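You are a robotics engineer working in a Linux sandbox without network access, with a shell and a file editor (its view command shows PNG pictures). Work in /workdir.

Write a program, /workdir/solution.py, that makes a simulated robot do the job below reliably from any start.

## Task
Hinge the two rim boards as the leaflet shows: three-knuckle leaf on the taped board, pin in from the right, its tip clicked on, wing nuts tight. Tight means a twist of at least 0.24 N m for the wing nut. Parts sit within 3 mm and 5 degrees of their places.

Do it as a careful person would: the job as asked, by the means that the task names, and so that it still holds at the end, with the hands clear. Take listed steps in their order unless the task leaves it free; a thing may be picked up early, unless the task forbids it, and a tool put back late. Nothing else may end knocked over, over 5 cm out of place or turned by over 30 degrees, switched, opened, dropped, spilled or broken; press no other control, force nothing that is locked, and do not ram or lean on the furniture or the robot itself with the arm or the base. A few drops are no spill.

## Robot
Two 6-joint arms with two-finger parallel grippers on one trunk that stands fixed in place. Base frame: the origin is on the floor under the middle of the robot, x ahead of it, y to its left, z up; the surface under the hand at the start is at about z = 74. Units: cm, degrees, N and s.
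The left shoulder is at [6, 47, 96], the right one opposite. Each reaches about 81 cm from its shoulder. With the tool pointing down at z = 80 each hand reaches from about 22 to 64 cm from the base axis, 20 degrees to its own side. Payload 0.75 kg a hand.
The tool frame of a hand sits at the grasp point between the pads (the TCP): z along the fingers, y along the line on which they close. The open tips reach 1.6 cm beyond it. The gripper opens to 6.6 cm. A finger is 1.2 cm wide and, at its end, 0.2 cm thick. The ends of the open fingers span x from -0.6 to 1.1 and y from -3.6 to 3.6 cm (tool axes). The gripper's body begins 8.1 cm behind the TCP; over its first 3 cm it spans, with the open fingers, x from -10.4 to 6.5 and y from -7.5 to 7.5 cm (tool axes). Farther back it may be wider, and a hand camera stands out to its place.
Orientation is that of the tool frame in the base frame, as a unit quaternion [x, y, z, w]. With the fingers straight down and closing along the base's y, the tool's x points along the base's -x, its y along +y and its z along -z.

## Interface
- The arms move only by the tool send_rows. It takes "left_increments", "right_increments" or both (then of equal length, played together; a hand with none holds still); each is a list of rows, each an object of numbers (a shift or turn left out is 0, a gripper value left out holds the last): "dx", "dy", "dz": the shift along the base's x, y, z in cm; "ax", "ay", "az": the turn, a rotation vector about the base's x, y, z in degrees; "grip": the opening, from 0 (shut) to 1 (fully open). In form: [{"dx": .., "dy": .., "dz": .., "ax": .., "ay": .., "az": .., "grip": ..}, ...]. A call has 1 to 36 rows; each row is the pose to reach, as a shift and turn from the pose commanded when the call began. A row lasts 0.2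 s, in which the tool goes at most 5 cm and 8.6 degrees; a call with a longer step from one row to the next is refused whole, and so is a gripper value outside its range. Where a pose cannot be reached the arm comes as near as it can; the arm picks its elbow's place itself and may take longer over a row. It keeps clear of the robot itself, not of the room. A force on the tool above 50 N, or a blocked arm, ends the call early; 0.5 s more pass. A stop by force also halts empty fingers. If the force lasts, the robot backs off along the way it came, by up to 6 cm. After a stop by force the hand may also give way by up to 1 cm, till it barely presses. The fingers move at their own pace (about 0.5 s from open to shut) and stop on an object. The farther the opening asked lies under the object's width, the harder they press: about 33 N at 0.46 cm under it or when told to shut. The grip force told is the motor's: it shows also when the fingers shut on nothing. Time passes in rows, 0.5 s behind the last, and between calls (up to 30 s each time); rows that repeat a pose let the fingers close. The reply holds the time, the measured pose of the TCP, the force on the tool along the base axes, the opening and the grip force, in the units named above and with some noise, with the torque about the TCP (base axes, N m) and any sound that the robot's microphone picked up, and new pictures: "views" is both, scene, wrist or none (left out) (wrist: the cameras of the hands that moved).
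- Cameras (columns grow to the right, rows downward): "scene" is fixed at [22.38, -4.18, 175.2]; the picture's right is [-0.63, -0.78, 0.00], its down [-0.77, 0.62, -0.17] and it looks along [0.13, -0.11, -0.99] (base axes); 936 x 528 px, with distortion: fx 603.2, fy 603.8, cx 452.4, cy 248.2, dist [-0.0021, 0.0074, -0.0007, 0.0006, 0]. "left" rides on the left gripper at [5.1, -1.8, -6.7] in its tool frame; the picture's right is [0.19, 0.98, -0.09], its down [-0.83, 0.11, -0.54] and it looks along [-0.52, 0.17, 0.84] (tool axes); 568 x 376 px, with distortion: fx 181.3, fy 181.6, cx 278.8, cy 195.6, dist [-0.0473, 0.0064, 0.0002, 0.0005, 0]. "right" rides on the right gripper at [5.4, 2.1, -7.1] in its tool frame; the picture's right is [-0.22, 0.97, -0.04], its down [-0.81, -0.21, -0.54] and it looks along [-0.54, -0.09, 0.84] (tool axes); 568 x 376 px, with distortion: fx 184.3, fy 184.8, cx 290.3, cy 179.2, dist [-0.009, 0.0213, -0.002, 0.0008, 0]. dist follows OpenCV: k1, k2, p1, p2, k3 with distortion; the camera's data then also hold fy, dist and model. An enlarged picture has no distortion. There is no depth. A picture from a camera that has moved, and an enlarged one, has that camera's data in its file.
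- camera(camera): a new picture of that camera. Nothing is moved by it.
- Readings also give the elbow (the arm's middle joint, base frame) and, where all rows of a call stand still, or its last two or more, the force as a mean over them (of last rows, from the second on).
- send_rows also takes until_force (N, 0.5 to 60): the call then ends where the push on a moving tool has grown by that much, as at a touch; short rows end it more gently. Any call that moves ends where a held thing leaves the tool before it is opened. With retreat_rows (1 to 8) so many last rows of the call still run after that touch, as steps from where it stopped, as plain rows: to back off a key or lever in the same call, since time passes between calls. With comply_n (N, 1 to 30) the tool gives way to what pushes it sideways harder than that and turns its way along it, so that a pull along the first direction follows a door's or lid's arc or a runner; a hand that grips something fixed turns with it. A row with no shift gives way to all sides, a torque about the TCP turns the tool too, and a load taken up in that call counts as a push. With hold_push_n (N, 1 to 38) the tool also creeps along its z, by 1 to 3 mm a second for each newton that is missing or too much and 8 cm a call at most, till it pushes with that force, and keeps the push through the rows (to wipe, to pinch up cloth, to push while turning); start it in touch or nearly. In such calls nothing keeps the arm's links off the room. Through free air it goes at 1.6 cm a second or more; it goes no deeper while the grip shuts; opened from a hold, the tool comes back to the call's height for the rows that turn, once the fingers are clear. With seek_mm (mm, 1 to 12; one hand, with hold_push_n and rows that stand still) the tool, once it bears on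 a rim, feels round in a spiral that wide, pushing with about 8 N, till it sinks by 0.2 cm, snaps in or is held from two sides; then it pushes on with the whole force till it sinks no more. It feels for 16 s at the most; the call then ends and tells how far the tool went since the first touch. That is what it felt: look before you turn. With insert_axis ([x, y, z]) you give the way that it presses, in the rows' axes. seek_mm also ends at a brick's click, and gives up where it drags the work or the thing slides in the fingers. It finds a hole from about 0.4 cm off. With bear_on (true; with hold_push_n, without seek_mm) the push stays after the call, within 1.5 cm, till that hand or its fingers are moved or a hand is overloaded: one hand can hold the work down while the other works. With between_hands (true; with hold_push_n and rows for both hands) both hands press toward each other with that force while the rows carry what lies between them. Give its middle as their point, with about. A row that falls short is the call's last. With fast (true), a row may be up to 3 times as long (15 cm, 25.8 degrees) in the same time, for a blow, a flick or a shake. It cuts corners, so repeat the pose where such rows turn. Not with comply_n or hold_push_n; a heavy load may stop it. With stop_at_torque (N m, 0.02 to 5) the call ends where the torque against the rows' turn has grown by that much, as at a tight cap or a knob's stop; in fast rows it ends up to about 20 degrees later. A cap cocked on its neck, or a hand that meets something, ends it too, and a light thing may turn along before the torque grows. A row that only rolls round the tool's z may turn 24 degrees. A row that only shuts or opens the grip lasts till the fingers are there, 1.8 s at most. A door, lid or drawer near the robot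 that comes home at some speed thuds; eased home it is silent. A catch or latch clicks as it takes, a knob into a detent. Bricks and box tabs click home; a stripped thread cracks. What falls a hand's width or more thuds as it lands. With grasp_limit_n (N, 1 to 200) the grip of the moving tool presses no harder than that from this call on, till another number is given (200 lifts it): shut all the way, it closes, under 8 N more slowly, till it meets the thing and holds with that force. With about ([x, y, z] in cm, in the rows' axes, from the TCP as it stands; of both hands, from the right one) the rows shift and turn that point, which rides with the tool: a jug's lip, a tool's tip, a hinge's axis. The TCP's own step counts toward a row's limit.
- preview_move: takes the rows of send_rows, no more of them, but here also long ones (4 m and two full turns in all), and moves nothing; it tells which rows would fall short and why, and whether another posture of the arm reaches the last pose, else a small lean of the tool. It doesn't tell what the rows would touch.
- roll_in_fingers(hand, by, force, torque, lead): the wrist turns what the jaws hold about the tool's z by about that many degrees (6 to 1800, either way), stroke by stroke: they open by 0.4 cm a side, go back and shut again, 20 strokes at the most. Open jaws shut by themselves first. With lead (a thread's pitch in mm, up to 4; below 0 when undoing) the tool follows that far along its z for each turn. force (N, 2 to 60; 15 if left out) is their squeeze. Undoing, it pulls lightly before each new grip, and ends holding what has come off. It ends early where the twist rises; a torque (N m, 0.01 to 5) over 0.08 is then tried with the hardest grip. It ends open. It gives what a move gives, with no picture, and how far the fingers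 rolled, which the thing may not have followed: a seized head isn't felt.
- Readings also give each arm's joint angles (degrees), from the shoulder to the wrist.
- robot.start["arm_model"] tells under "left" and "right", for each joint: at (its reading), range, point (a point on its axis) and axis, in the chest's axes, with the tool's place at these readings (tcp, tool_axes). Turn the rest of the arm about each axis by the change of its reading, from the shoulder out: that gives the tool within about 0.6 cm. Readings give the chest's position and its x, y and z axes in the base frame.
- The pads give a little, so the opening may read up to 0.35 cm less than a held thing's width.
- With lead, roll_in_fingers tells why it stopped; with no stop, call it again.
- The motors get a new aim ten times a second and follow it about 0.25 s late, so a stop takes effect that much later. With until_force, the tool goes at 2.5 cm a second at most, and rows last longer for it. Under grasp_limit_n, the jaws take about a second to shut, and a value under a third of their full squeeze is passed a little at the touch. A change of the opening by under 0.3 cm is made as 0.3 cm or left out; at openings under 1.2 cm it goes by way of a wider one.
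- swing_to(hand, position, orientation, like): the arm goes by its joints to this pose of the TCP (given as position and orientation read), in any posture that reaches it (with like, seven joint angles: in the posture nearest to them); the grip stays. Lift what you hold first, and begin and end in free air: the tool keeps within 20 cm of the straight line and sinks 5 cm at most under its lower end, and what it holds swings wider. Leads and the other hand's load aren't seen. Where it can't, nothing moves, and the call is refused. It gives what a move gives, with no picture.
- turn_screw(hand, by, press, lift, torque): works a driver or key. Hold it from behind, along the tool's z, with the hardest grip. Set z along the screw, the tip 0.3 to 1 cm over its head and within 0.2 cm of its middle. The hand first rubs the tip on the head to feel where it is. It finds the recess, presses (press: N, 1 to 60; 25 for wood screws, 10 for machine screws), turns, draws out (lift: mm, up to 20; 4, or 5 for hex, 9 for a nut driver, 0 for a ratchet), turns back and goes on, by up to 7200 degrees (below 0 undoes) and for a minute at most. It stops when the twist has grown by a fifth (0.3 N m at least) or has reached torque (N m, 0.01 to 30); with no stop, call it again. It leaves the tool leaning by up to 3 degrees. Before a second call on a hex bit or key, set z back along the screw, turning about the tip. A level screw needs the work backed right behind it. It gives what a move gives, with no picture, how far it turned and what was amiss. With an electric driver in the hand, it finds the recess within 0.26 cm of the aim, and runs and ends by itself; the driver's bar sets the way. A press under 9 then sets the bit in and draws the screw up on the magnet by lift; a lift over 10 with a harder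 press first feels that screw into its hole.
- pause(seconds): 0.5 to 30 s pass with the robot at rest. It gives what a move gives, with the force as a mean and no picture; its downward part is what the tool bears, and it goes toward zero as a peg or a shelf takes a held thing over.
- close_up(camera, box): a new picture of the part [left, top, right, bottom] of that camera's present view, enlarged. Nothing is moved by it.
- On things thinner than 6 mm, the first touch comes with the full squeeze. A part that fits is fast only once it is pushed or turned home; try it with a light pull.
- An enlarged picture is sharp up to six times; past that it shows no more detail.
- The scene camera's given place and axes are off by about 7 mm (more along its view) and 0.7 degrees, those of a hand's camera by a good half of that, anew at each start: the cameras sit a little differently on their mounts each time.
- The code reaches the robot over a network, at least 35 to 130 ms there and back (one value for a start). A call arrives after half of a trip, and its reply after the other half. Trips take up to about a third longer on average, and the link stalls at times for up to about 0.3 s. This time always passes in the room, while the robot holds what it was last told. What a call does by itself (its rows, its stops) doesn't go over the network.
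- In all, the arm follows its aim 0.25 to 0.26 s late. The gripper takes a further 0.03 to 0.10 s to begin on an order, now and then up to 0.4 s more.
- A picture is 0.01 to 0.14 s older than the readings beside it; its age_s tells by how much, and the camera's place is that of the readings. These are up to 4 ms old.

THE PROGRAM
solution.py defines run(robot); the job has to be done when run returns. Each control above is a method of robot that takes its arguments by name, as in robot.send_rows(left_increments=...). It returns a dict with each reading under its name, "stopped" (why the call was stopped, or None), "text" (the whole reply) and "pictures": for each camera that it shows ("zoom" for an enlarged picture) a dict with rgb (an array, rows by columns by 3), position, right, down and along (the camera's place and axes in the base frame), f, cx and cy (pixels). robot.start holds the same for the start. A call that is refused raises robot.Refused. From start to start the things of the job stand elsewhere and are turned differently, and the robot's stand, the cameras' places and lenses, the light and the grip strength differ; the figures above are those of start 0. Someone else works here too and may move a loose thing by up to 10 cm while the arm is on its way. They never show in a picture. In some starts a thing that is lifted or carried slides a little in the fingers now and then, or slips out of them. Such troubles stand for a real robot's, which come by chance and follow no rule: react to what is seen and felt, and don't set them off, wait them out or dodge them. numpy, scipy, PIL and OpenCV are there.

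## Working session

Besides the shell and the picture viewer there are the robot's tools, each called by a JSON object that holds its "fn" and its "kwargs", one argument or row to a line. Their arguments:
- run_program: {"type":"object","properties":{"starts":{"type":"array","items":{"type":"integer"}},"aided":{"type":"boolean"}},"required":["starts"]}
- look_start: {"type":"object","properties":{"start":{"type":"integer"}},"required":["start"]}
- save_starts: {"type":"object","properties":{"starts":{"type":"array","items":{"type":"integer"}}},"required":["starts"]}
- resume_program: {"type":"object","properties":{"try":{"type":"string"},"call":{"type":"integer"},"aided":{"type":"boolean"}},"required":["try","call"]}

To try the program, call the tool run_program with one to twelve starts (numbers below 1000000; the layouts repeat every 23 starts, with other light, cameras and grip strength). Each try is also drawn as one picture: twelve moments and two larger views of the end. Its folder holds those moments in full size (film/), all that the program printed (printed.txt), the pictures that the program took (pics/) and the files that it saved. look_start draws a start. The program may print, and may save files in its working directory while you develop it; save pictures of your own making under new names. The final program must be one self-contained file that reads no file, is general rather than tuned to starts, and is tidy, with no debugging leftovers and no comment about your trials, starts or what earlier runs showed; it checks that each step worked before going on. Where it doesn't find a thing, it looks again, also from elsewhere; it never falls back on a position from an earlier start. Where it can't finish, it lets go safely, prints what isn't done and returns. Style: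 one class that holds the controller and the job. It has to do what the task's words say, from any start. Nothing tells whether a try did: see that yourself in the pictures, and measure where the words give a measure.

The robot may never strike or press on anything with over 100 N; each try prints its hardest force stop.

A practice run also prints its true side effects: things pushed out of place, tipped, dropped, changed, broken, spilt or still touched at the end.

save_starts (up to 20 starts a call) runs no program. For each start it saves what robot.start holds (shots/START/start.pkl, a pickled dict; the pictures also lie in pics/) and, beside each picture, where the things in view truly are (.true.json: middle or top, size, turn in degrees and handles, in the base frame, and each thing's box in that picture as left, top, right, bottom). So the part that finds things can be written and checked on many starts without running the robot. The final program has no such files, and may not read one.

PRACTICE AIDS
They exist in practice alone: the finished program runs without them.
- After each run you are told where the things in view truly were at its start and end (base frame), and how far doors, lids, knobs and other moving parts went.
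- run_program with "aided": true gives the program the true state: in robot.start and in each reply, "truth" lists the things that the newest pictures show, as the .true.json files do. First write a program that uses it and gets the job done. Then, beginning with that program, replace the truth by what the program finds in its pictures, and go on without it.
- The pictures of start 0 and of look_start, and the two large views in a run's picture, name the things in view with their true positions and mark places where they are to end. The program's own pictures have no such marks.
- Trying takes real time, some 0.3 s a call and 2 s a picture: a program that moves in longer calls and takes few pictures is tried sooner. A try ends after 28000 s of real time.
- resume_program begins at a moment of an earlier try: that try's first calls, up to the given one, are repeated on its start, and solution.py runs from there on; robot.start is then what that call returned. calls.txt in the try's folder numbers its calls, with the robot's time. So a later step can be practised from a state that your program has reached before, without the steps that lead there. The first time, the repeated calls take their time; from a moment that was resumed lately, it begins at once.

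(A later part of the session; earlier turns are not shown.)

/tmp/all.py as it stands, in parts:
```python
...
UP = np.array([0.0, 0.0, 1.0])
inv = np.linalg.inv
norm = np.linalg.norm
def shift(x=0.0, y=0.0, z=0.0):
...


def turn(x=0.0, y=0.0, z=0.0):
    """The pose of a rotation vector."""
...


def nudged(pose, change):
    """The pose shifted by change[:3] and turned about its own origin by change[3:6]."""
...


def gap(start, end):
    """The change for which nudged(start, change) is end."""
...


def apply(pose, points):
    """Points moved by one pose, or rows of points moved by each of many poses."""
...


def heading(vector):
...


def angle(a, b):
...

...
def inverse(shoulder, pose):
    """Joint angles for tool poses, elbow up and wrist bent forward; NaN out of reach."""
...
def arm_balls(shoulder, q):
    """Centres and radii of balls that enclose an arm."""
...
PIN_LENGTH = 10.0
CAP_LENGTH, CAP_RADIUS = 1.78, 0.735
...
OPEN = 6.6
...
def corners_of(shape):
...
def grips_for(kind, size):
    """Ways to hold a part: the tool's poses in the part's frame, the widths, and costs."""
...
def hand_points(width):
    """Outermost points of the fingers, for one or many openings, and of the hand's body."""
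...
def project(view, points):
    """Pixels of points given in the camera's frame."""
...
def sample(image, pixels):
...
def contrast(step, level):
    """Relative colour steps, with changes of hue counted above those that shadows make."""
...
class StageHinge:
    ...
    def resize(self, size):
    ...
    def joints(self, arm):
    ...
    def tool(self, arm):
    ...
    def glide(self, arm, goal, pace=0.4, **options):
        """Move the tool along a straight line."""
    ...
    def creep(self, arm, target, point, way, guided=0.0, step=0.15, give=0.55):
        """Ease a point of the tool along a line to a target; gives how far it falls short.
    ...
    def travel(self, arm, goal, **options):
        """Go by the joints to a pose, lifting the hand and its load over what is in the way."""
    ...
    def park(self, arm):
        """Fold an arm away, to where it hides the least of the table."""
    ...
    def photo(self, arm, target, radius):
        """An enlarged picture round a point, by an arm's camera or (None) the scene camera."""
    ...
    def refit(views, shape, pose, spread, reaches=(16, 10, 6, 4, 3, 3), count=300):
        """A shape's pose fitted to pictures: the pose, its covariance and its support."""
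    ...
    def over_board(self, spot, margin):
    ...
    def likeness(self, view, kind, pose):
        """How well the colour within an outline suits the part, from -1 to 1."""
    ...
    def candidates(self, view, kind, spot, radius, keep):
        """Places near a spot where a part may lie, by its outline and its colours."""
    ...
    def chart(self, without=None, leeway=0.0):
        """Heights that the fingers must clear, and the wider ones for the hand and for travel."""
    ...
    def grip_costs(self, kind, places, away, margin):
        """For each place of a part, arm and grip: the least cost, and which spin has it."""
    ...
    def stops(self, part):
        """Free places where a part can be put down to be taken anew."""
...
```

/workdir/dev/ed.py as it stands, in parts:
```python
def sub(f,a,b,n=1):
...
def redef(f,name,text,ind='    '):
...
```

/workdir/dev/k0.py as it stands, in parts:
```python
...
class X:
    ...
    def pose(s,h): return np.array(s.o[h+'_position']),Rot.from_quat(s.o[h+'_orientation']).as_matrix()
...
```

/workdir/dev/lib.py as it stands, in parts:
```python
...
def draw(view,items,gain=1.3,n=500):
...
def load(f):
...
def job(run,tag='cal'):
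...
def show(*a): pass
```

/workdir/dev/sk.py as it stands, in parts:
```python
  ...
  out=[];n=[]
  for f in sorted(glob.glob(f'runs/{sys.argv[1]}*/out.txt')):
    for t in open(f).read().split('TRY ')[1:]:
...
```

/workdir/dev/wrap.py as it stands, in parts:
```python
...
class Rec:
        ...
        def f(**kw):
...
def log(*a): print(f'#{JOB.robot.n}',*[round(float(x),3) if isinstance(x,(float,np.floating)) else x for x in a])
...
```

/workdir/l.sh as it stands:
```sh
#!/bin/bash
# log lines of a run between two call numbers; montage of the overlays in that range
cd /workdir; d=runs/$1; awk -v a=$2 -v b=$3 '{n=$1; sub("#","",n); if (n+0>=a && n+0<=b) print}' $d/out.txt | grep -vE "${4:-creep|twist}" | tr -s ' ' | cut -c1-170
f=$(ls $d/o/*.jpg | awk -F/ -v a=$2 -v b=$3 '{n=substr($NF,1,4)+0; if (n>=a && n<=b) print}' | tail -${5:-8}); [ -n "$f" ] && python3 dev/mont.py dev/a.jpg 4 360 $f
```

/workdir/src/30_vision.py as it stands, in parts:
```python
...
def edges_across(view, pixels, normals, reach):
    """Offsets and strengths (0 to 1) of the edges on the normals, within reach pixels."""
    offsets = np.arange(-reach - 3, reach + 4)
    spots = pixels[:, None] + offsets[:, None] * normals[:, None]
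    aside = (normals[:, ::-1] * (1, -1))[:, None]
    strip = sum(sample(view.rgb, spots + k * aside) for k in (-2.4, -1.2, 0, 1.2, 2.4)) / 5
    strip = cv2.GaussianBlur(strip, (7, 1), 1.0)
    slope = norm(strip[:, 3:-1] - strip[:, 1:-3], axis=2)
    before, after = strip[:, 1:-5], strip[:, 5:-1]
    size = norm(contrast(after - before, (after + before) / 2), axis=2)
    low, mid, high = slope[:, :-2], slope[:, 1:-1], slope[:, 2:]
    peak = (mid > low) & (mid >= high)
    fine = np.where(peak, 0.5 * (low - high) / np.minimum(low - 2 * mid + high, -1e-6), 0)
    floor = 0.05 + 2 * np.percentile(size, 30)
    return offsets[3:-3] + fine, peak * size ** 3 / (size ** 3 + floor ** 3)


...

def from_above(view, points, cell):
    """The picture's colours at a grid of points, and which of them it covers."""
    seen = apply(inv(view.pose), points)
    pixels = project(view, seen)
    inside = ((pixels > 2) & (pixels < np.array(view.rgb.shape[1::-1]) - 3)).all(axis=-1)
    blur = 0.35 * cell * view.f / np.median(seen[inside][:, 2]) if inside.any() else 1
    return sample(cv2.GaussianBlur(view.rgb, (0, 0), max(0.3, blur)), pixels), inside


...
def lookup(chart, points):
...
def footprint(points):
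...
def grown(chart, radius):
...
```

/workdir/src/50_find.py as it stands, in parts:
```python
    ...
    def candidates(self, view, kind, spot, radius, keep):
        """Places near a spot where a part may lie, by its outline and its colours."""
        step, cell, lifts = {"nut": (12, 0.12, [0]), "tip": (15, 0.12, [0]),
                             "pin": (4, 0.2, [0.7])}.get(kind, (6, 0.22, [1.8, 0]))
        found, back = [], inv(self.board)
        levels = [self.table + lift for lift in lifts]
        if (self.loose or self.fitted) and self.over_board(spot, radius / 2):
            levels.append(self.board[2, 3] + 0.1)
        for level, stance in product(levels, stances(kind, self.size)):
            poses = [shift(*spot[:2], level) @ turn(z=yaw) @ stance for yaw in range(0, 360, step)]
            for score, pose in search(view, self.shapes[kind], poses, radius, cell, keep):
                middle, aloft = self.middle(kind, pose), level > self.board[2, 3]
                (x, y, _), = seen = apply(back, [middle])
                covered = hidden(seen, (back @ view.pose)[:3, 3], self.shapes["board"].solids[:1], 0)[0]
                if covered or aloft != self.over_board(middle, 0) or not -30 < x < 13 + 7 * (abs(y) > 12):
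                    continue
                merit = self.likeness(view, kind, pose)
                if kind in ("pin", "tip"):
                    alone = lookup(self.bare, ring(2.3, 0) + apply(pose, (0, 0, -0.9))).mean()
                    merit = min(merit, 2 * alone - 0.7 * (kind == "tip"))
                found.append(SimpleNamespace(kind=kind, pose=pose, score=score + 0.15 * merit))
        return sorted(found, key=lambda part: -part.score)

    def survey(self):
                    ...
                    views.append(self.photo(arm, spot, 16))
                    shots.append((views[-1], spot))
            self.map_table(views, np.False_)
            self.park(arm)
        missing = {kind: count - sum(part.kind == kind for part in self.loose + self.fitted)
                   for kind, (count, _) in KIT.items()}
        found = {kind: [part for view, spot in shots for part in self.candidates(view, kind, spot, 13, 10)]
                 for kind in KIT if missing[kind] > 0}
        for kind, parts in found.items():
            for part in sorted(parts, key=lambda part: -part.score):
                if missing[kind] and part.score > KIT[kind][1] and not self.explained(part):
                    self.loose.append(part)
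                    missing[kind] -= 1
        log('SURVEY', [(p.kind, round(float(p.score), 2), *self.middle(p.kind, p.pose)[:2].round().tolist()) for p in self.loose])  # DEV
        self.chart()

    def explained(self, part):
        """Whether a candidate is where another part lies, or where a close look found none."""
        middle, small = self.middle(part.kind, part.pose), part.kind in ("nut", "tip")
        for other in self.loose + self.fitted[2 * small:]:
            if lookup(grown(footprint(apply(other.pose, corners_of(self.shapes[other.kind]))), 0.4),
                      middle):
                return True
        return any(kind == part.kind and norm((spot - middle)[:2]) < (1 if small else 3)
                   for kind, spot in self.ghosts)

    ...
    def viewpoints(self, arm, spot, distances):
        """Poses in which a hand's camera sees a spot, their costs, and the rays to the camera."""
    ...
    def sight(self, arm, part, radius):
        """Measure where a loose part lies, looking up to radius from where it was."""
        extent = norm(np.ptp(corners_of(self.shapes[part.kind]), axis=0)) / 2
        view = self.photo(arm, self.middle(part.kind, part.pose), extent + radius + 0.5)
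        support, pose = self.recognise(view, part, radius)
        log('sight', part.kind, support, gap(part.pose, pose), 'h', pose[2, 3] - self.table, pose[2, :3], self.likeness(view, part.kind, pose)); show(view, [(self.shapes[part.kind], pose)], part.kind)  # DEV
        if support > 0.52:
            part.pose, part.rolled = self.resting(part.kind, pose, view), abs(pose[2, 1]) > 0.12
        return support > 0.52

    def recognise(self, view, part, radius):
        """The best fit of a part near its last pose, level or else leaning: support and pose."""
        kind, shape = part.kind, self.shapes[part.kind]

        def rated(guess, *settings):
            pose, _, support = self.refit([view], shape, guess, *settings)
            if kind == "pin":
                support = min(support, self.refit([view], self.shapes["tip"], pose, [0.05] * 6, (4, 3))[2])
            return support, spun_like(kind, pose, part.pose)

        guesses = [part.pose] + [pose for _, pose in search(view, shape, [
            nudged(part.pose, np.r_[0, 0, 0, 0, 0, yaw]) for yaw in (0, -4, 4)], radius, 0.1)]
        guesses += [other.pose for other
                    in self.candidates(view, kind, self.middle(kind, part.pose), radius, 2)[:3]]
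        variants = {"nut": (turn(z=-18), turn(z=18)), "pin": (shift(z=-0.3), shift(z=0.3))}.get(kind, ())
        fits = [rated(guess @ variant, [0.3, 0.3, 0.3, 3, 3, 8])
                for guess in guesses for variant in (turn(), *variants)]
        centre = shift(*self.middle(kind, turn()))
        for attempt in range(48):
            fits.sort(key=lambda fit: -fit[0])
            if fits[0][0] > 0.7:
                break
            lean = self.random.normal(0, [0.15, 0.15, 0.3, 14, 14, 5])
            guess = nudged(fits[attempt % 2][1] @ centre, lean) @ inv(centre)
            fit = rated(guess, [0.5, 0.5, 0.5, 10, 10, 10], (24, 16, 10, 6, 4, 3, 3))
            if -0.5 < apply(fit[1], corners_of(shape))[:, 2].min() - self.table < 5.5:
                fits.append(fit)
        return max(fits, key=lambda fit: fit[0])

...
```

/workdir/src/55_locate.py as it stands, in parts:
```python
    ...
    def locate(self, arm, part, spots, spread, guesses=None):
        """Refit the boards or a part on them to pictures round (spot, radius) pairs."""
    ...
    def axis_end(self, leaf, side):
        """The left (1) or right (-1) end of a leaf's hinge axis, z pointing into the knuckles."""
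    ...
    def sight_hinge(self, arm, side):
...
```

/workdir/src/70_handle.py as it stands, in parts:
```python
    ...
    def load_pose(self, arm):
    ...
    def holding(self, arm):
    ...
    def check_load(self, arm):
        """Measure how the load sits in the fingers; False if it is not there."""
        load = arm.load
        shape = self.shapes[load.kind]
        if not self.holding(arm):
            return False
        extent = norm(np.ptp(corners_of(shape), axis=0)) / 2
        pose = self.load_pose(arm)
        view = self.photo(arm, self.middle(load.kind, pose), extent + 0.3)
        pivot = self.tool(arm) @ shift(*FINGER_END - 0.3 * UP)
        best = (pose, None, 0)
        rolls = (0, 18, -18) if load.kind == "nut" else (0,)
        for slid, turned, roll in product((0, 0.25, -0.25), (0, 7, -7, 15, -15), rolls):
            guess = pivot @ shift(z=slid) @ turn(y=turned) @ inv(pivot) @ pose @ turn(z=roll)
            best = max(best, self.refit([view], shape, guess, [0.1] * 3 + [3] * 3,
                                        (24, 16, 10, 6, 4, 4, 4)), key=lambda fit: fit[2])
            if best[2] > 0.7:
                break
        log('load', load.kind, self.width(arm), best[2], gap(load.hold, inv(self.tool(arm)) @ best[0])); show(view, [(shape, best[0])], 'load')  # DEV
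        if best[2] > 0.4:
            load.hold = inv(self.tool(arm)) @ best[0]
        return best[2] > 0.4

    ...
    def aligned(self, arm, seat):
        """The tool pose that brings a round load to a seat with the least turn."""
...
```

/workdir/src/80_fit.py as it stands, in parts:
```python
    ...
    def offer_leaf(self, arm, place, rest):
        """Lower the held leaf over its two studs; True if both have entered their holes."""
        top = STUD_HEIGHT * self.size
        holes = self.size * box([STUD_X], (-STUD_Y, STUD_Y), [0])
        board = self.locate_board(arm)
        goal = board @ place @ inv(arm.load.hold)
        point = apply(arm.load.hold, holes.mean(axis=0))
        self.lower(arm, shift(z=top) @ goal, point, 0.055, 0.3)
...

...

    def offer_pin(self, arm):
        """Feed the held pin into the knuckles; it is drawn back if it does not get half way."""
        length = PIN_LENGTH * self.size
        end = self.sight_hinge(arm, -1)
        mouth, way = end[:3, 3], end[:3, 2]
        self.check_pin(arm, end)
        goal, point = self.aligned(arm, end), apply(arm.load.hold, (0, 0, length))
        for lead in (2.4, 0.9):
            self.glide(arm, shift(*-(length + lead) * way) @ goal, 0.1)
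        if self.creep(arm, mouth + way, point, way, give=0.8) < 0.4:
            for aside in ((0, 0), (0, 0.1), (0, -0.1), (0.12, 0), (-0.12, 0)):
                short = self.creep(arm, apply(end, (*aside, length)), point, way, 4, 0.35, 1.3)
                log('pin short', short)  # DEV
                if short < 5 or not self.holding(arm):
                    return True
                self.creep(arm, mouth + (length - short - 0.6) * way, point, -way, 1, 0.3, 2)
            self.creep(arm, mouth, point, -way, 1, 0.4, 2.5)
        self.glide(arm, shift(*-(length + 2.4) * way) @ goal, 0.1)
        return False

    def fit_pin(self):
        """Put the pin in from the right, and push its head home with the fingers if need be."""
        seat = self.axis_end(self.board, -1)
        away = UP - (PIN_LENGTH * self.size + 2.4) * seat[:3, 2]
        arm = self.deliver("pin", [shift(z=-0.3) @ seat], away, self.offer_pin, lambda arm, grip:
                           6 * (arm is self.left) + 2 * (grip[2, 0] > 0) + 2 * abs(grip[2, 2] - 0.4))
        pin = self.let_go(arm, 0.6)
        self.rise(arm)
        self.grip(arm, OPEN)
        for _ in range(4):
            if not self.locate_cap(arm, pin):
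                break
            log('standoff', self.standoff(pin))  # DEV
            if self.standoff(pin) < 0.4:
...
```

View /workdir/dev/a.jpg

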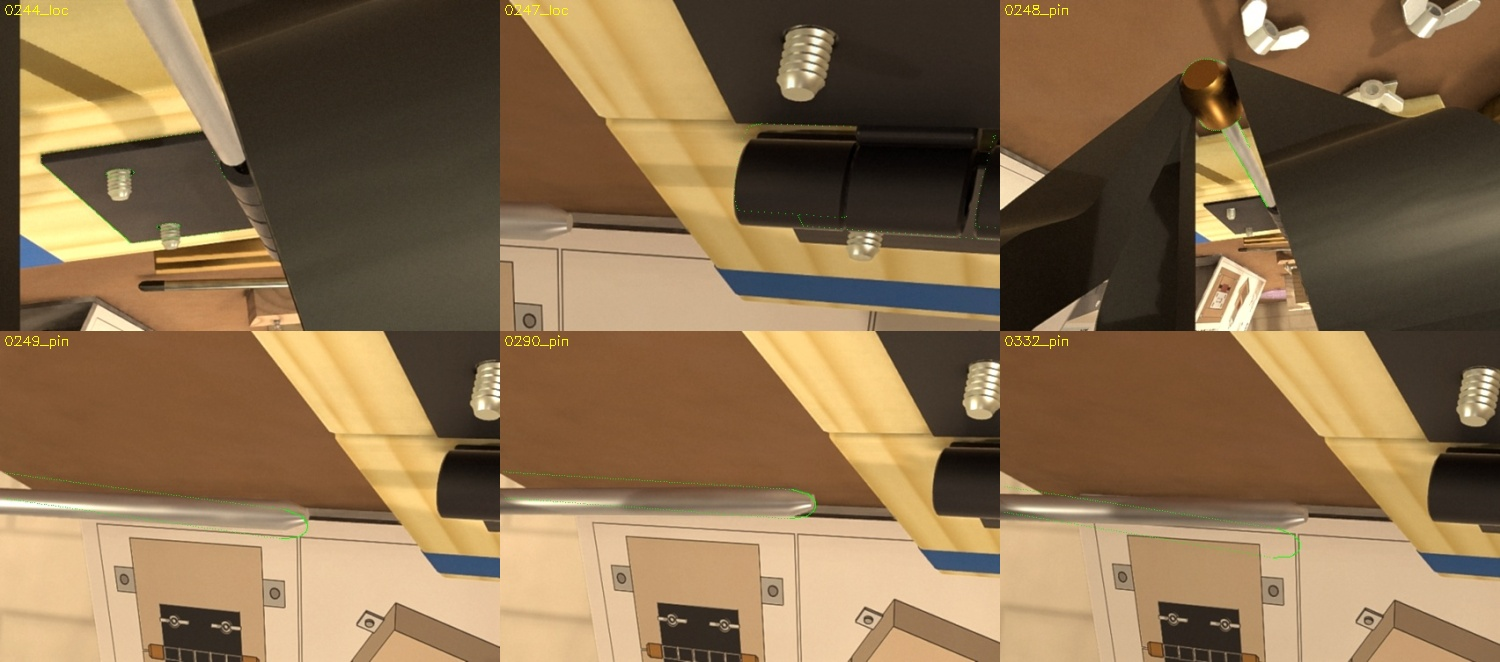

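```bash
cd /workdir && grep -E "pin check|OFFER FAILED pin|pin short" runs/0{34,35,36,37,38,43,44}*/out.txt | sed 's/runs\///; s/\/out.txt//' | tr -s ' ' | cut -c1-140 | grep -v 044_start8; f=""; for r in 043_start1 044_start0 044_start11 044_start12 044_start3; do n=$(grep "pin check" runs/$r/out.txt | head -1 | sed 's/#//; s/ .*//'); f="$f runs/$r/o/$(printf %04d $((n-5)))_loc.jpg runs/$r/o/$(printf %04d $((n-2)))_loc.jpg runs/$r/o/$(printf %04d $n)_pin.jpg"; done; python3 dev/mont.py dev/a.jpg 3 440 $f
```

```text
034_start0:#265 OFFER FAILED pin
034_start0:#330 OFFER FAILED pin
034_start0:#395 OFFER FAILED pin
034_start0:#463 OFFER FAILED pin
034_start0:#545 OFFER FAILED pin
034_start0:#648 pin short 0.144
034_start1:#243 pin short -0.002
034_start3:#528 pin short 0.465
034_start3:#543 pin short 0.873
034_start3:#562 pin short 1.383
034_start3:#575 pin short -0.216
034_start3:#591 pin short -0.515
034_start3:#629 OFFER FAILED pin
034_start8:#320 pin short 0.005
044_start0:#301 pin check 0.691 [ 0.08 0.06 -0.08] [-17.93 10.15 5.49] [ 0.01 0. -0.05 -0.22 -0.03 -0.14]
044_start0:#360 pin short 0.006
044_start11:#241 pin check 0.69 [ 0.01 0.04 -0.05] [-18.89 6.98 5.43] [ 0.01 0.01 -0.03 -0.07 0.04 -0.01]
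044_start11:#298 pin short -0.021
044_start12:#270 pin check 0.598 [ 0.24 -0.11 -0.04] [-18.8 7.5 5.26] [ 0.01 0.02 -0.02 -0.17 -0.07 -0.04]
044_start12:#327 pin short 0.027
044_start3:#323 pin check 0.454 [0.03 0.06 0.01] [-18.73 6.73 5.59] [ 0.02 -0.01 -0.02 -2.02 -0.35 -1.25]
044_start3:#360 OFFER FAILED pin
044_start3:#369 pin check 0.483 [-0.13 -0.02 -0.07] [-18.78 6.6 5.59] [-0.02 0.04 0.01 3.33 0.54 2.12]
044_start3:#454 pin short -0.086[ WARN:0@0.004] global loadsave.cpp:275 findDecoder imread_('runs/043_start1/o/-005_loc.jpg'): can't open/read file: check file path/integrity
[ WARN:0@0.004] global loadsave.cpp:275 findDecoder imread_('runs/043_start1/o/-002_loc.jpg'): can't open/read file: check file path/integrity
[ WARN:0@0.004] global loadsave.cpp:275 findDecoder imread_('runs/043_start1/o/0000_pin.jpg'): can't open/read file: check file path/integrity
Traceback (most recent call last):
  File "/workdir/dev/mont.py", line 13, in <module>
    mont([cv2.imread(f) for f in fs],cols,out,w,[f.replace('runs/','').replace('pics/','')[:-4] for f in fs])
    ~~~~^^^^^^^^^^^^^^^^^^^^^^^^^^^^^^^^^^^^^^^^^^^^^^^^^^^^^^^^^^^^^^^^^^^^^^^^^^^^^^^^^^^^^^^^^^^^^^^^^^^^^
  File "/workdir/dev/mont.py", line 4, in mont
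    ims=[cv2.resize(i,(w,int(i.shape[0]*w/i.shape[1])),interpolation=cv2.INTER_AREA if i.shape[1]>w else cv2.INTER_CUBIC) for i in ims]
                             ^^^^^^^
AttributeError: 'NoneType' object has no attribute 'shape'
```

```bash
cd /workdir && f=""; for r in 044_start0 044_start11 044_start12 044_start3; do n=$(grep "pin check" runs/$r/out.txt | head -1 | sed 's/#//; s/ .*//'); f="$f runs/$r/o/$(printf %04d $((n-5)))_loc.jpg runs/$r/o/$(printf %04d $((n-3)))_loc.jpg runs/$r/o/$(printf %04d $n)_pin.jpg"; done; python3 dev/mont.py dev/a.jpg 3 440 $f
```

```text
(no output)
```

View /workdir/dev/a.jpg

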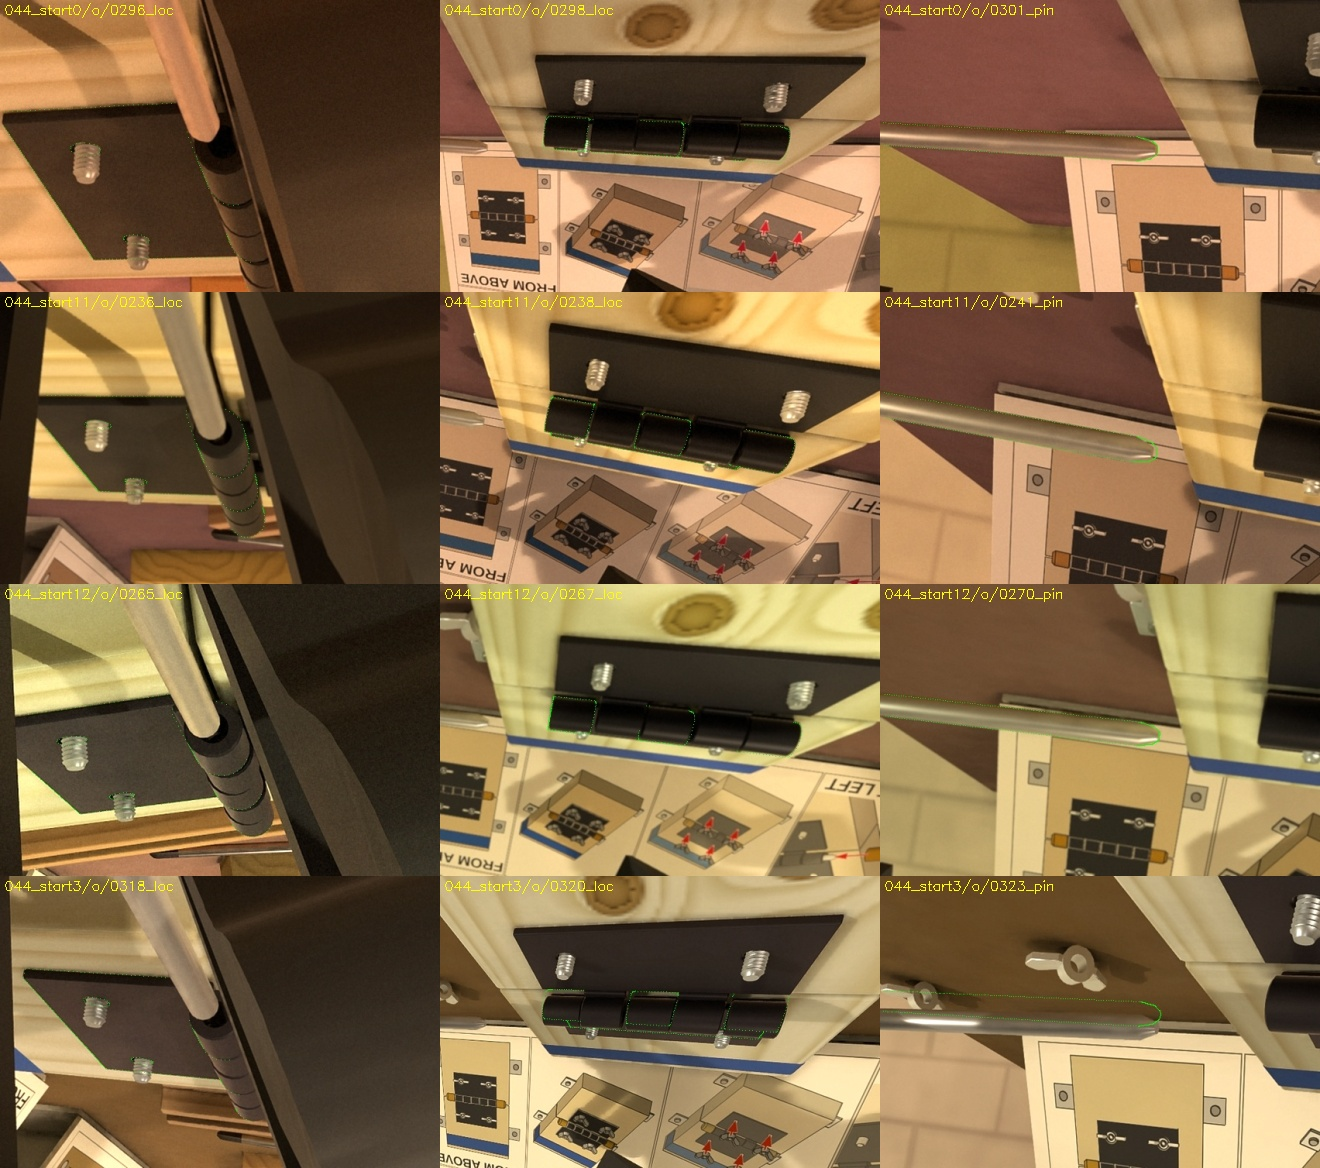

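```bash
cd /workdir/dev && cat > t1.py <<'E'
from lib import *
ims=[]
for r,n in (('044_start0',298),('044_start11',238),('044_start12',267),('044_start3',320),('044_start8',246)):
    j=job(r,'s2'); v=load(f'/workdir/runs/{r}/v/{n:04d}.pkl')
    p,_,s=j.refit([v],j.shapes['board'],j.board,[.3,.3,.3,1,1,1],(24,16,10,6,4,3,3),800)
    print(r,round(j.size,2),'cam',(inv(j.board)@v.pose)[:3,3],'leaf3',gap(np.eye(4),inv(j.board)@j.fitted[0].pose),'leaf2',gap(turn(z=180),inv(j.board)@j.fitted[1].pose),'\n    board',gap(j.board,p),round(s,2),'q',inverse(j.left.shoulder,v.tools[0]))
    ims.append(draw(v,[(j.shapes['board'],inv(v.pose)@j.board)],n=3000))
cv2.imwrite('a.jpg',np.hstack([ims[1],ims[3],ims[4]]))
E
python3 t1.py
```

```text
044_start0 0.99 cam [-19.73  -2.02   6.85] leaf3 [ 0.06  0.13  0.03 -0.05  0.96 -0.21] leaf2 [ 0.08  0.14  0.    0.66 -0.19  0.29] 
    board [-0.06  0.01 -0.06 -0.02 -0.32  0.28] 0.65 q [-73.31  58.19  53.9   68.54  34.59 -85.88]
044_start11 1.06 cam [-19.46  -3.12   7.14] leaf3 [ 0.04 -0.03 -0.    0.13  0.54  0.34] leaf2 [ 0.08 -0.06  0.03  0.33  0.89  0.33] 
    board [ 0.03 -0.02  0.03  0.2   0.21  0.17] 0.66 q [ -65.56   42.36   85.11   91.08   33.44 -113.65]
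044_start12 1.02 cam [-19.88  -3.83   6.68] leaf3 [-0.03  0.03  0.02 -0.09  0.46 -0.31] leaf2 [ 0.08  0.02  0.1   0.47 -0.62 -0.16] 
    board [ 0.14  0.11 -0.02  0.2  -0.15  0.01] 0.62 q [-65.19  48.56  71.11  78.85  33.44 -98.66]
044_start3 0.96 cam [-17.74   1.73   7.44] leaf3 [-0.04  0.09 -0.    0.09  0.7   0.18] leaf2 [ 0.04 -0.02  0.03  0.07  1.15 -0.78] 
    board [ 0.03  0.01  0.11 -0.42 -0.54  0.42] 0.7 q [ -65.6    34.81   98.94   98.73   34.87 -124.2 ]
044_start8 0.99 cam [-18.37   1.04   7.19] leaf3 [-0.03  0.13  0.    0.13  1.    0.09] leaf2 [ 0.02  0.07 -0.01 -0.3   0.58 -0.35] 
    board [ 0.12  0.04  0.14 -0.56 -0.24  0.22] 0.67 q [ -66.99   32.66  102.57  100.79   35.75 -127.59]
```

View /workdir/dev/a.jpg

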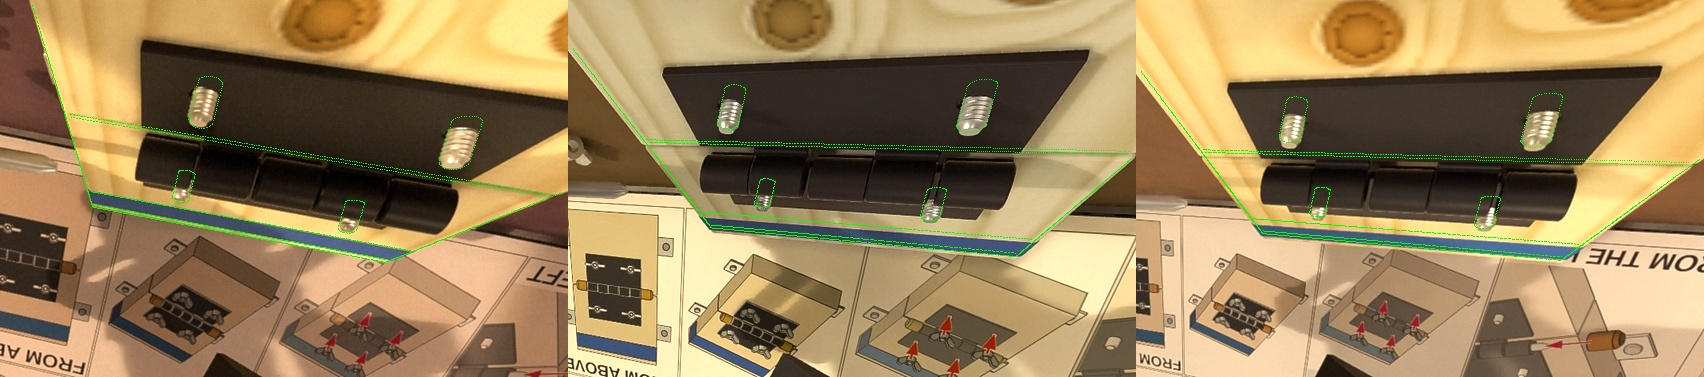

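```bash
cd /workdir/dev && cat > sights.py <<'E'
from lib import *
import re,lib
MODE=[0]
def edges2(view,pixels,normals,reach):
    R=max(reach,18) if MODE[0] else reach
    offsets = np.arange(-R - 3, R + 4)
    spots = pixels[:, None] + offsets[:, None] * normals[:, None]
    aside = (normals[:, ::-1] * (1, -1))[:, None]
    strip = sum(sample(view.rgb, spots + k * aside) for k in (-2.4, -1.2, 0, 1.2, 2.4)) / 5
    strip = cv2.GaussianBlur(strip, (7, 1), 1.0)
    slope = norm(strip[:, 3:-1] - strip[:, 1:-3], axis=2)
    before, after = strip[:, 1:-5], strip[:, 5:-1]
    size = norm(contrast(after - before, (after + before) / 2), axis=2)
    low, mid, high = slope[:, :-2], slope[:, 1:-1], slope[:, 2:]
    peak = (mid > low) & (mid >= high)
    fine = np.where(peak, 0.5 * (low - high) / np.minimum(low - 2 * mid + high, -1e-6), 0)
    floor = 0.05 + 2 * np.percentile(size, 30)
    k=np.abs(offsets[3:-3])<=reach
    return (offsets[3:-3] + fine)[:,k], (peak * size ** 3 / (size ** 3 + floor ** 3))[:,k]
lib.edges_across=edges2
out=[]
runs=sys.argv[2:]
for r in runs:
    j=job(r,'s0')
    for l in open(f'/workdir/runs/{r}/out.txt'):
        m=re.match(r'#(\d+) sight (\w+) ([\d.]+)',l)
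        if not m: continue
        n,kind,s0=int(m[1]),m[2],float(m[3])
        v=load(f'/workdir/runs/{r}/v/{n:04d}.pkl')
        h,w=v.rgb.shape[:2]; ray=v.pose[:3,:3]@np.r_[(np.array([w/2,h/2])-v.centre)/v.f,1]
        c=[]
        for z in (j.table+(2.3 if 'leaf' in kind else 1),j.board[2,3]+.8):
            spot=v.pose[:3,3]+ray*(z-v.pose[2,3])/ray[2]
            if z>j.board[2,3] and not j.over_board(spot,1): continue
            c+=j.candidates(v,kind,spot,1.8,2)[:3]
        if not c: continue
        c.sort(key=lambda p:-p.score)
        res=[]
        for MODE[0] in (0,1):
            fits=[]
            for g in c[:4]:
                for var in (turn(),*{"nut": (turn(z=-18), turn(z=18)), "pin": (shift(z=-0.3), shift(z=0.3))}.get(kind, ())):
                    p,_,s=j.refit([v],j.shapes[kind],g.pose@var,[.3,.3,.3,3,3,8])
                    hd=j.refit([v],j.shapes['tip'],p,[.05]*6,(4,3))[2] if kind=='pin' else s
                    fits.append((min(s,hd),s,hd,p))
            res.append(max(fits,key=lambda f:f[0]))
        out.append((r,n,kind,s0,c[0].score,res,j.likeness(v,kind,res[1][3])))
pickle.dump(out,open(sys.argv[1],'wb'))
E
export OMP_NUM_THREADS=1; (timeout 560 python3 sights.py /tmp/s1.pkl 034_start0 034_start1 034_start11 034_start12 034_start3 034_start8 > /tmp/s1.log 2>&1 &  timeout 560 python3 sights.py /tmp/s2.pkl 044_start0 044_start11 044_start12 044_start3 044_start5 044_start8 >/tmp/s2.log 2>&1; wait); tail -3 /tmp/s1.log /tmp/s2.log; cat > t2.py <<'E'
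import pickle,numpy as np
D=pickle.load(open('/tmp/s1.pkl','rb'))+pickle.load(open('/tmp/s2.pkl','rb'))
for k in ('leaf3','leaf2','pin','tip','nut'):
    d=[x for x in D if x[2]==k]
    for m in (0,1): print(k,m,np.histogram([x[5][m][0] for x in d],np.arange(0,1.01,.05))[0])
E
python3 t2.py
```

```text
leaf3 0 [ 0  0  0  3  1  0  0  0  1  0  0  1  0  1  6  6 14  6  0  0]
leaf3 1 [ 0  0  0  2  2  0  0  0  1  0  0  0  1  0  0  0  3  5 22  3]
leaf2 0 [ 0  0  0  1  8  4  1  0  5  0  0  0  0  2  5 22 15  5  1  0]
leaf2 1 [ 0  0  0  1  6  6  1  0  4  1  0  0  0  0  0  1  0 22 22  5]
pin 0 [ 1  2  9 13  9  8 20 11 10  2  3  2  3  1  4  1  2  1  0  0]
pin 1 [ 1  2  7 13  9  7 12 17 11  1  3  2  3  0  1  3  0  3  4  3]
tip 0 [ 0  0  0  0  1  0  0  1  0  0  0  0  1  3  3  9 16  3  1  0]
tip 1 [ 0  0  0  0  1  0  0  0  1  0  0  0  0  1  1  0  1  1  6 26]
nut 0 [ 0  0  0  0  2  0  2  1  3  4  1  3  6  5 12 15 14 15 17 16]
nut 1 [ 0  0  0  0  2  0  0  1  4  3  2  1  1  3  2  9 14 19 22 33]tail: option used in invalid context -- 3
```

```bash
cd /workdir/dev && cat > t2.py <<'E'
from lib import *
D=pickle.load(open('/tmp/s1.pkl','rb'))+pickle.load(open('/tmp/s2.pkl','rb'))
ims=[];J={}
for k,lo,hi in (('pin',.44,.78),('tip',.4,.72),('nut',.44,.7),('leaf2',.44,.7),('leaf3',.44,.7)):
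    for r,n,kind,s0,sc,res,lk in sorted([x for x in D if x[2]==k and lo<x[5][1][0]<hi],key=lambda x:x[5][1][0]):
        j=J.setdefault(r,None) or job(r,'s0'); J[r]=j
        v=load(f'/workdir/runs/{r}/v/{n:04d}.pkl'); T=inv(v.pose)@res[1][3]
        im=draw(v,[(j.shapes[kind],T)],n=150); px=project(v,apply(T,corners_of(j.shapes[kind]))); c=(px.min(0)+px.max(0))/2; R=np.ptp(px,axis=0).max()*.7
        im=cv2.resize(cv2.getRectSubPix(im,(int(2*R),int(2*R)),tuple(map(float,c))),(190,190),interpolation=cv2.INTER_AREA)
        cv2.putText(im,f'{kind} {res[1][1]:.2f} {res[1][2]:.2f} s{sc:.2f}',(2,12),0,.42,(0,255,255),1); cv2.putText(im,f'{r[:3]}_{r[9:]} {n} L{lk:.1f}',(2,184),0,.42,(0,255,255),1); ims.append(im)
while len(ims)%7: ims.append(0*ims[0])
cv2.imwrite('a.jpg',np.vstack([np.hstack(ims[i:i+7]) for i in range(0,len(ims),7)])); print(len(ims))
E
python3 t2.py
```

```text
35
```

View /workdir/dev/a.jpg

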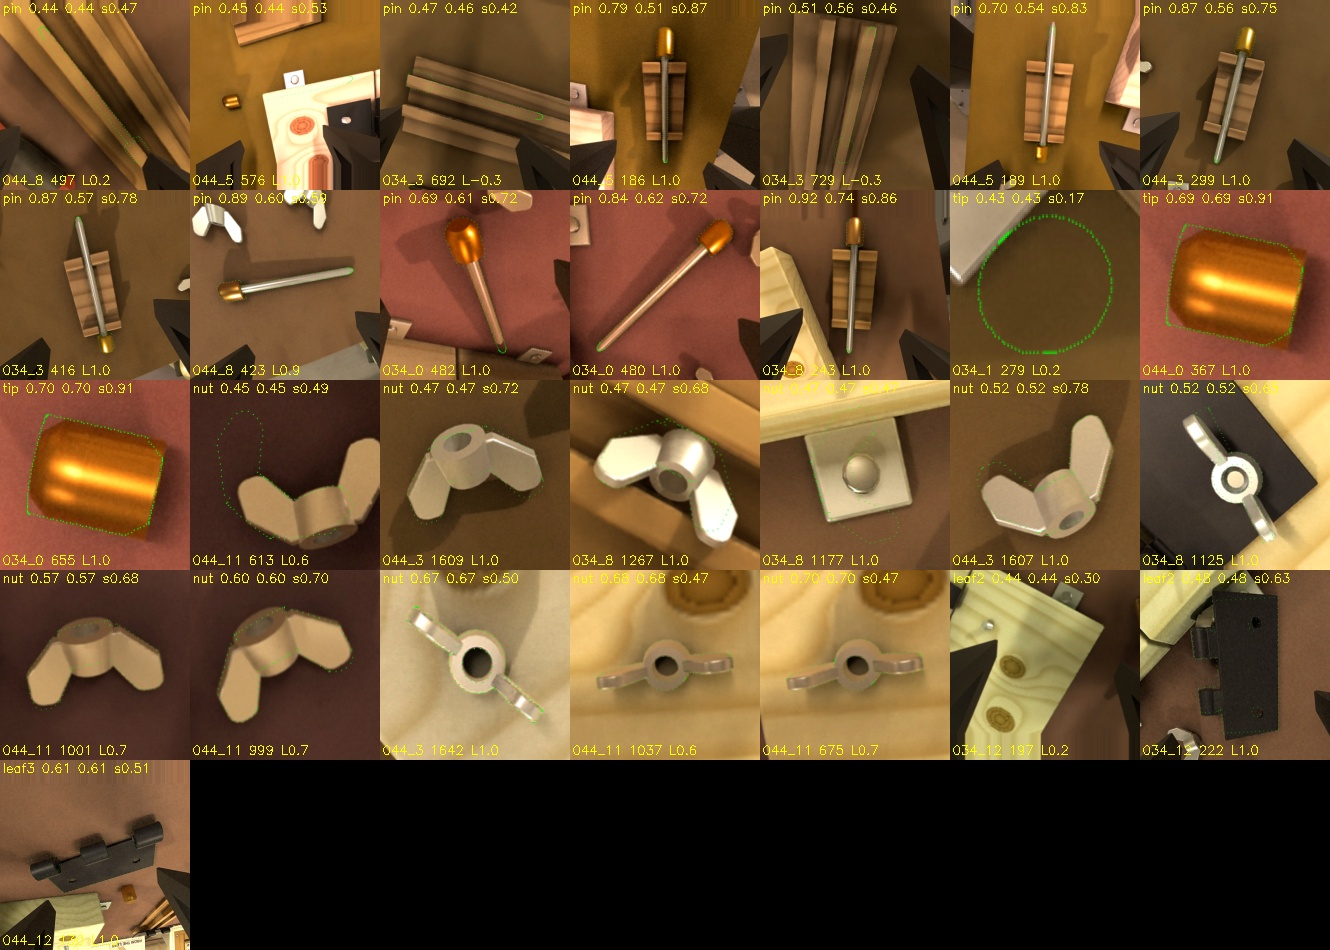

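```bash
cd /workdir/dev && cat ed.py | head -30; cat > e1.py <<'E'
from ed import *
sub('30_vision.py',"    offsets = np.arange(-reach - 3, reach + 4)\n","    offsets = np.arange(-max(reach, 18) - 3, max(reach, 18) + 4)\n")
sub('30_vision.py',"""    return offsets[3:-3] + fine, peak * size ** 3 / (size ** 3 + floor ** 3)
""","""    near = np.abs(offsets[3:-3]) <= reach
    return (offsets[3:-3] + fine)[:, near], (peak * size ** 3 / (size ** 3 + floor ** 3))[:, near]
""")
sub('30_vision.py',"\n\n\n\ndef from_above","\n\n\ndef from_above")
sub('50_find.py','"pin": (4, 0.2, [0.7])}','"pin": (4, 0.2, [0.7, 0])}')
sub('50_find.py',"""        for kind, parts in found.items():
            for part in sorted""","""        for kind, parts in found.items():
            for part, (ghost, spot) in product(parts, self.ghosts):
                near = norm((spot - self.middle(kind, part.pose))[:2]) < (1 if kind in ("nut", "tip") else 3)
                part.score -= 0.12 * (ghost == kind and near)
            for part in sorted""")
redef('50_find.py','explained','''
    def explained(self, part):
        """Whether a candidate is where another part lies; small ones may lie on the leaves."""
        middle, small = self.middle(part.kind, part.pose), part.kind in ("nut", "tip")
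        outlines = (apply(other.pose, corners_of(self.shapes[other.kind]))
                    for other in self.loose + self.fitted[2 * small:])
        return any(lookup(grown(footprint(points), 0.4), middle) for points in outlines)
''')
sub('50_find.py',"        if support > 0.52:\n","        if support > 0.55:\n")
sub('50_find.py',"        return support > 0.52\n","        return support > 0.55\n")
sub('50_find.py',"""                support = min(support, self.refit([view], self.shapes["tip"], pose, [0.05] * 6, (4, 3))[2])
""","""                head = self.refit([view], self.shapes["tip"], pose, [0.05] * 6, (4, 3))[2]
                support = np.sqrt(support * head)
""")
sub('50_find.py',"""        variants = {"nut": (turn(z=-18), turn(z=18)), "pin": (shift(z=-0.3), shift(z=0.3))}.get(kind, ())
""","""        variants = {"nut": (turn(z=-18), turn(z=18)), "pin": (shift(z=-0.3), shift(z=0.3)),
                    "tip": (shift(z=-CAP_LENGTH * self.size) @ turn(x=180),)}.get(kind, ())
""")
sub('50_find.py',"            if fits[0][0] > 0.7:\n","            if fits[0][0] > 0.78:\n")
sub('50_find.py',"""            fit = rated(guess, [0.5, 0.5, 0.5, 10, 10, 10], (24, 16, 10, 6, 4, 3, 3))
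            if -0.5 < apply(fit[1], corners_of(shape))[:, 2].min() - self.table < 5.5:
                fits.append(fit)
""","""            support, pose = rated(guess, [0.5, 0.5, 0.5, 10, 10, 10], (24, 16, 10, 6, 4, 3, 3))
            if -0.5 < apply(pose, corners_of(shape))[:, 2].min() - self.table < 5.5:
                fits.append((support - 0.05, pose))
""")
sub('70_handle.py',"            if best[2] > 0.7:\n","            if best[2] > 0.78:\n")
redef('55_locate.py','locate_board','''
    def locate_board(self, arm, *spots, spread=(0.15, 0.15, 0.1, 0.3, 0.3, 0.5)):
        board = SimpleNamespace(kind="board", pose=self.board)
        return self.locate(arm, board, [(self.board[:3, 3], 13), *spots], spread)[0]
''')
redef('55_locate.py','check_pin','''
    def watch_pin(self, arm, end):
        """Bring the other hand's camera beside the held pin, whose own hand sees little of its point.

        Gives the correction that makes this camera agree about the end of the hinge, or None.
        """
        helper, spot = self.other(arm), apply(end, (0, 0, -3))
        poses, costs, rays = self.viewpoints(helper, spot + UP, (13, 18, 25))
        centres, radii = arm_balls(arm.shoulder, self.joints(arm))
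        hand = apply(poses, np.vstack(hand_points(OPEN)))
        costs[(norm(hand[:, :, None] - centres, axis=3) - radii).min(axis=(1, 2)) < 5] = np.inf
        lengths = norm(rays, axis=1)
        costs += (6 * rays[:, 2] + 3 * np.abs(rays @ end[:3, 2])) / lengths + lengths / 12
        if np.isinf(costs.min()) or not self.travel(helper, poses[costs.argmin()], grip=OPEN):
            return None
        board = self.locate_board(helper, (self.board[:3, 3], 6), spread=[0.3] * 3 + [1] * 3)
        return shift(*(end - self.axis_end(self.fitted[0].pose, -1))[:3, 3]) @ self.board @ inv(board)

    def check_pin(self, arm, correction):
        """Measure how the held pin points, with the cameras of both hands."""
        pose, shape = self.load_pose(arm), self.shapes["pin"]
        spot = apply(pose, (0, 0, PIN_LENGTH * self.size - 1))
        views = [self.photo(arm, self.middle("pin", pose), 6.5), self.photo(arm, spot, 3.5),
                 self.photo(self.other(arm), spot, 3.5)]
        views[2].pose = correction @ views[2].pose
        guesses = [nudged(pose, np.r_[0, 0, 0, dip * self.tool(arm)[:3, 1]]) for dip in range(-9, 10)]
        seen, _, support = max((self.refit(views, shape, guess, [0.05] * 3 + [2] * 3) for guess in guesses),
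                               key=lambda fit: fit[2])
        log('pin check', support, gap(self.board, correction @ self.board), gap(pose, seen)); [show(v, [(shape, seen)], 'pin') for v in views]  # DEV
        if support > 0.5:
            arm.load.hold = inv(self.tool(arm)) @ seen
''')
redef('80_fit.py','offer_pin','''
    def offer_pin(self, arm):
        """Feed the held pin into the knuckles; it is drawn back if it does not get half way."""
        length = PIN_LENGTH * self.size
        end = self.sight_hinge(arm, -1)
        mouth, way = end[:3, 3], end[:3, 2]
        correction = self.watch_pin(arm, end)
        for leads in ((2.4, 1.2), (0.9,)):
            if correction is not None:
                self.check_pin(arm, correction)
            goal, point = self.aligned(arm, end), apply(arm.load.hold, (0, 0, length))
            for lead in leads:
                self.glide(arm, shift(*-(length + lead) * way) @ goal, 0.1)
        self.park(self.other(arm))
        if any(self.start_pin(arm, mouth + lift * UP, point, way) for lift in (0, 0.25, -0.25)):
            for aside in ((0, 0), (0, 0.1), (0, -0.1), (0.12, 0), (-0.12, 0)):
                short = self.creep(arm, apply(end, (*aside, length)), point, way, 4, 0.35, 1.3)
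                log('pin short', short)  # DEV
                if short < 5 or not self.holding(arm):
                    return True
                self.creep(arm, mouth + (length - short - 0.6) * way, point, -way, 1, 0.3, 2)
            self.creep(arm, mouth, point, -way, 1, 0.4, 2.5)
        self.glide(arm, shift(*-(length + 2.4) * way) @ goal, 0.1)
        return False

    def start_pin(self, arm, mouth, point, way):
        """Ease the pin's point into the first knuckle, or else back to just before it."""
        if self.creep(arm, mouth + way, point, way, give=0.8) < 0.4:
            return True
        log('NOTE pin start failed')  # DEV
        self.creep(arm, mouth - 0.6 * way, point, -way, 1, 0.3, 2.5)
        return False
''')
E
python3 e1.py && cd .. && ./go.sh && ./l.sh 044_start12 328 345 "creep|twist|NOTE" 2; grep -A10 -- "-- 12" dev/all.txt
```

```text
def sub(f,a,b,n=1):
    f='/workdir/src/'+f; s=open(f).read(); assert a in s,(f,a); open(f,'w').write(s.replace(a,b,n))
def redef(f,name,text,ind='    '):
    import re
    f='/workdir/src/'+f; s=open(f).read(); m=re.search(r'^(%s@staticmethod\n)?%sdef %s\(.*?(?=^\n+(%s|)(def |@static|# ---)|\Z)'%(ind,ind,name,ind),s,re.S|re.M); assert m,name
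    open(f,'w').write(s[:m.start()]+text.lstrip('\n')+s[m.end():])
#332 locate tip [ 0.04 -0.06 -0.15 -11.89 -70.49 1.43] 0.925
#332 standoff 0.103
#332 CHECKPOINT s3 t 575.3 real 501
#334 sight tip 0.835 [ 0.08 -0.05 0.06 -0.63 -1.37 0.02] h 0.062 [ 0.03 -0. -1. ] 0.484
#334 plan tip inf left 1.495 128.497 None
-- 12
   three-knuc 55.6 16.9 77.2 | 9.0 5.7 1.5 | -131.0 0
   two-knuckl 67.2 16.4 77.2 | 9.0 5.7 1.5 | 83.0 0
   ball-head  37.4 -13.0 76.2 | 1.5 1.5 11.9 | -6.0 90
   pin tip 46.0 7.1 75.6 | 1.5 1.5 1.8 | -65.0 0
   wing nut 49.1 -16.9 75.4 | 3.3 1.3 1.8 | -118.0 90
   wing nut 41.7 -24.3 75.4 | 3.3 1.3 1.8 | -6.0 90
   wing nut 56.0 -14.1 75.4 | 3.3 1.3 1.8 | 40.0 90
   wing nut 60.1 -30.0 75.4 | 3.3 1.3 1.8 | -174.0 90
   pin rest 37.6 -13.6 75.7 | 7.1 4.0 1.9 | -148.0 0
   leaf rest 62.0 16.3 75.6 | 6.5 21.4 1.8 | -93.0 0
```

```bash
cd /workdir/dev && cat > t1.py <<'E'
from lib import *
j=job('044_start12','s3')
part=[p for p in j.loose if p.kind=='tip'][0]
print('board',j.board[:3,3],heading(j.board[:,0]),'tip in board',apply(inv(j.board),part.pose[:3,3]),part.pose[:3,2])
seat=j.axis_end(j.board,1); seats=np.array([shift(z=-.25)@seat]); away=UP-3.2*seat[:3,2]
j.chart(part,0)
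g=grips_for('tip',j.size); lean=np.array([angle(p[:3,2],-UP) for p in g.poses]).round()
(here,),_=j.grip_costs('tip',part.pose[None],3*UP,.7)
final=j.grip_costs('tip',seats,away,.4)[0].min(0)
for a in (0,1): print('here',a,np.unique(lean[np.isfinite(here[a])]),'final',np.unique(lean[np.isfinite(final[a])]))
st=j.stops(part); print(len(st),np.unique(st[:,:2,3].round(-0)//3*3,axis=0).tolist())
re=j.grip_costs('tip',st,3*UP,1.4)[0].min(0)
for a in (0,1): print('retake',a,np.unique(lean[np.isfinite(re[a])]))
E
python3 t1.py; python3 mont.py a.jpg 2 500 ../runs/044_start12/o/0334_tip.jpg ../runs/044_start12/film/$(ls ../runs/044_start12/film | head -1)
```

```text
board [54.95 -5.26 78.52] -8.971607158055859 tip in board [-11.24  10.44  -3.76] [-0.  0. -1.]
here 0 [130. 135. 140. 145. 150. 155. 160. 165. 170. 175. 180.] final []
here 1 [130. 135. 140. 145. 150. 155.] final []
168 [[33.0, -24.0], [33.0, -21.0], [36.0, -6.0], [36.0, -0.0], [39.0, -6.0], [39.0, -3.0], [39.0, -0.0], [39.0, 3.0], [42.0, -21.0], [42.0, -18.0], [42.0, 12.0], [42.0, 15.0], [42.0, 18.0]]
retake 0 [ 50.  55.  60.  65.  70.  75.  80.  85.  90.  95. 100. 105. 110. 115. 120. 125. 130. 135.]
retake 1 [ 50.  55.  60.  65.  70.  75.  80.  85.  90.  95. 100. 105. 110. 115. 120. 125. 130. 135.]
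```

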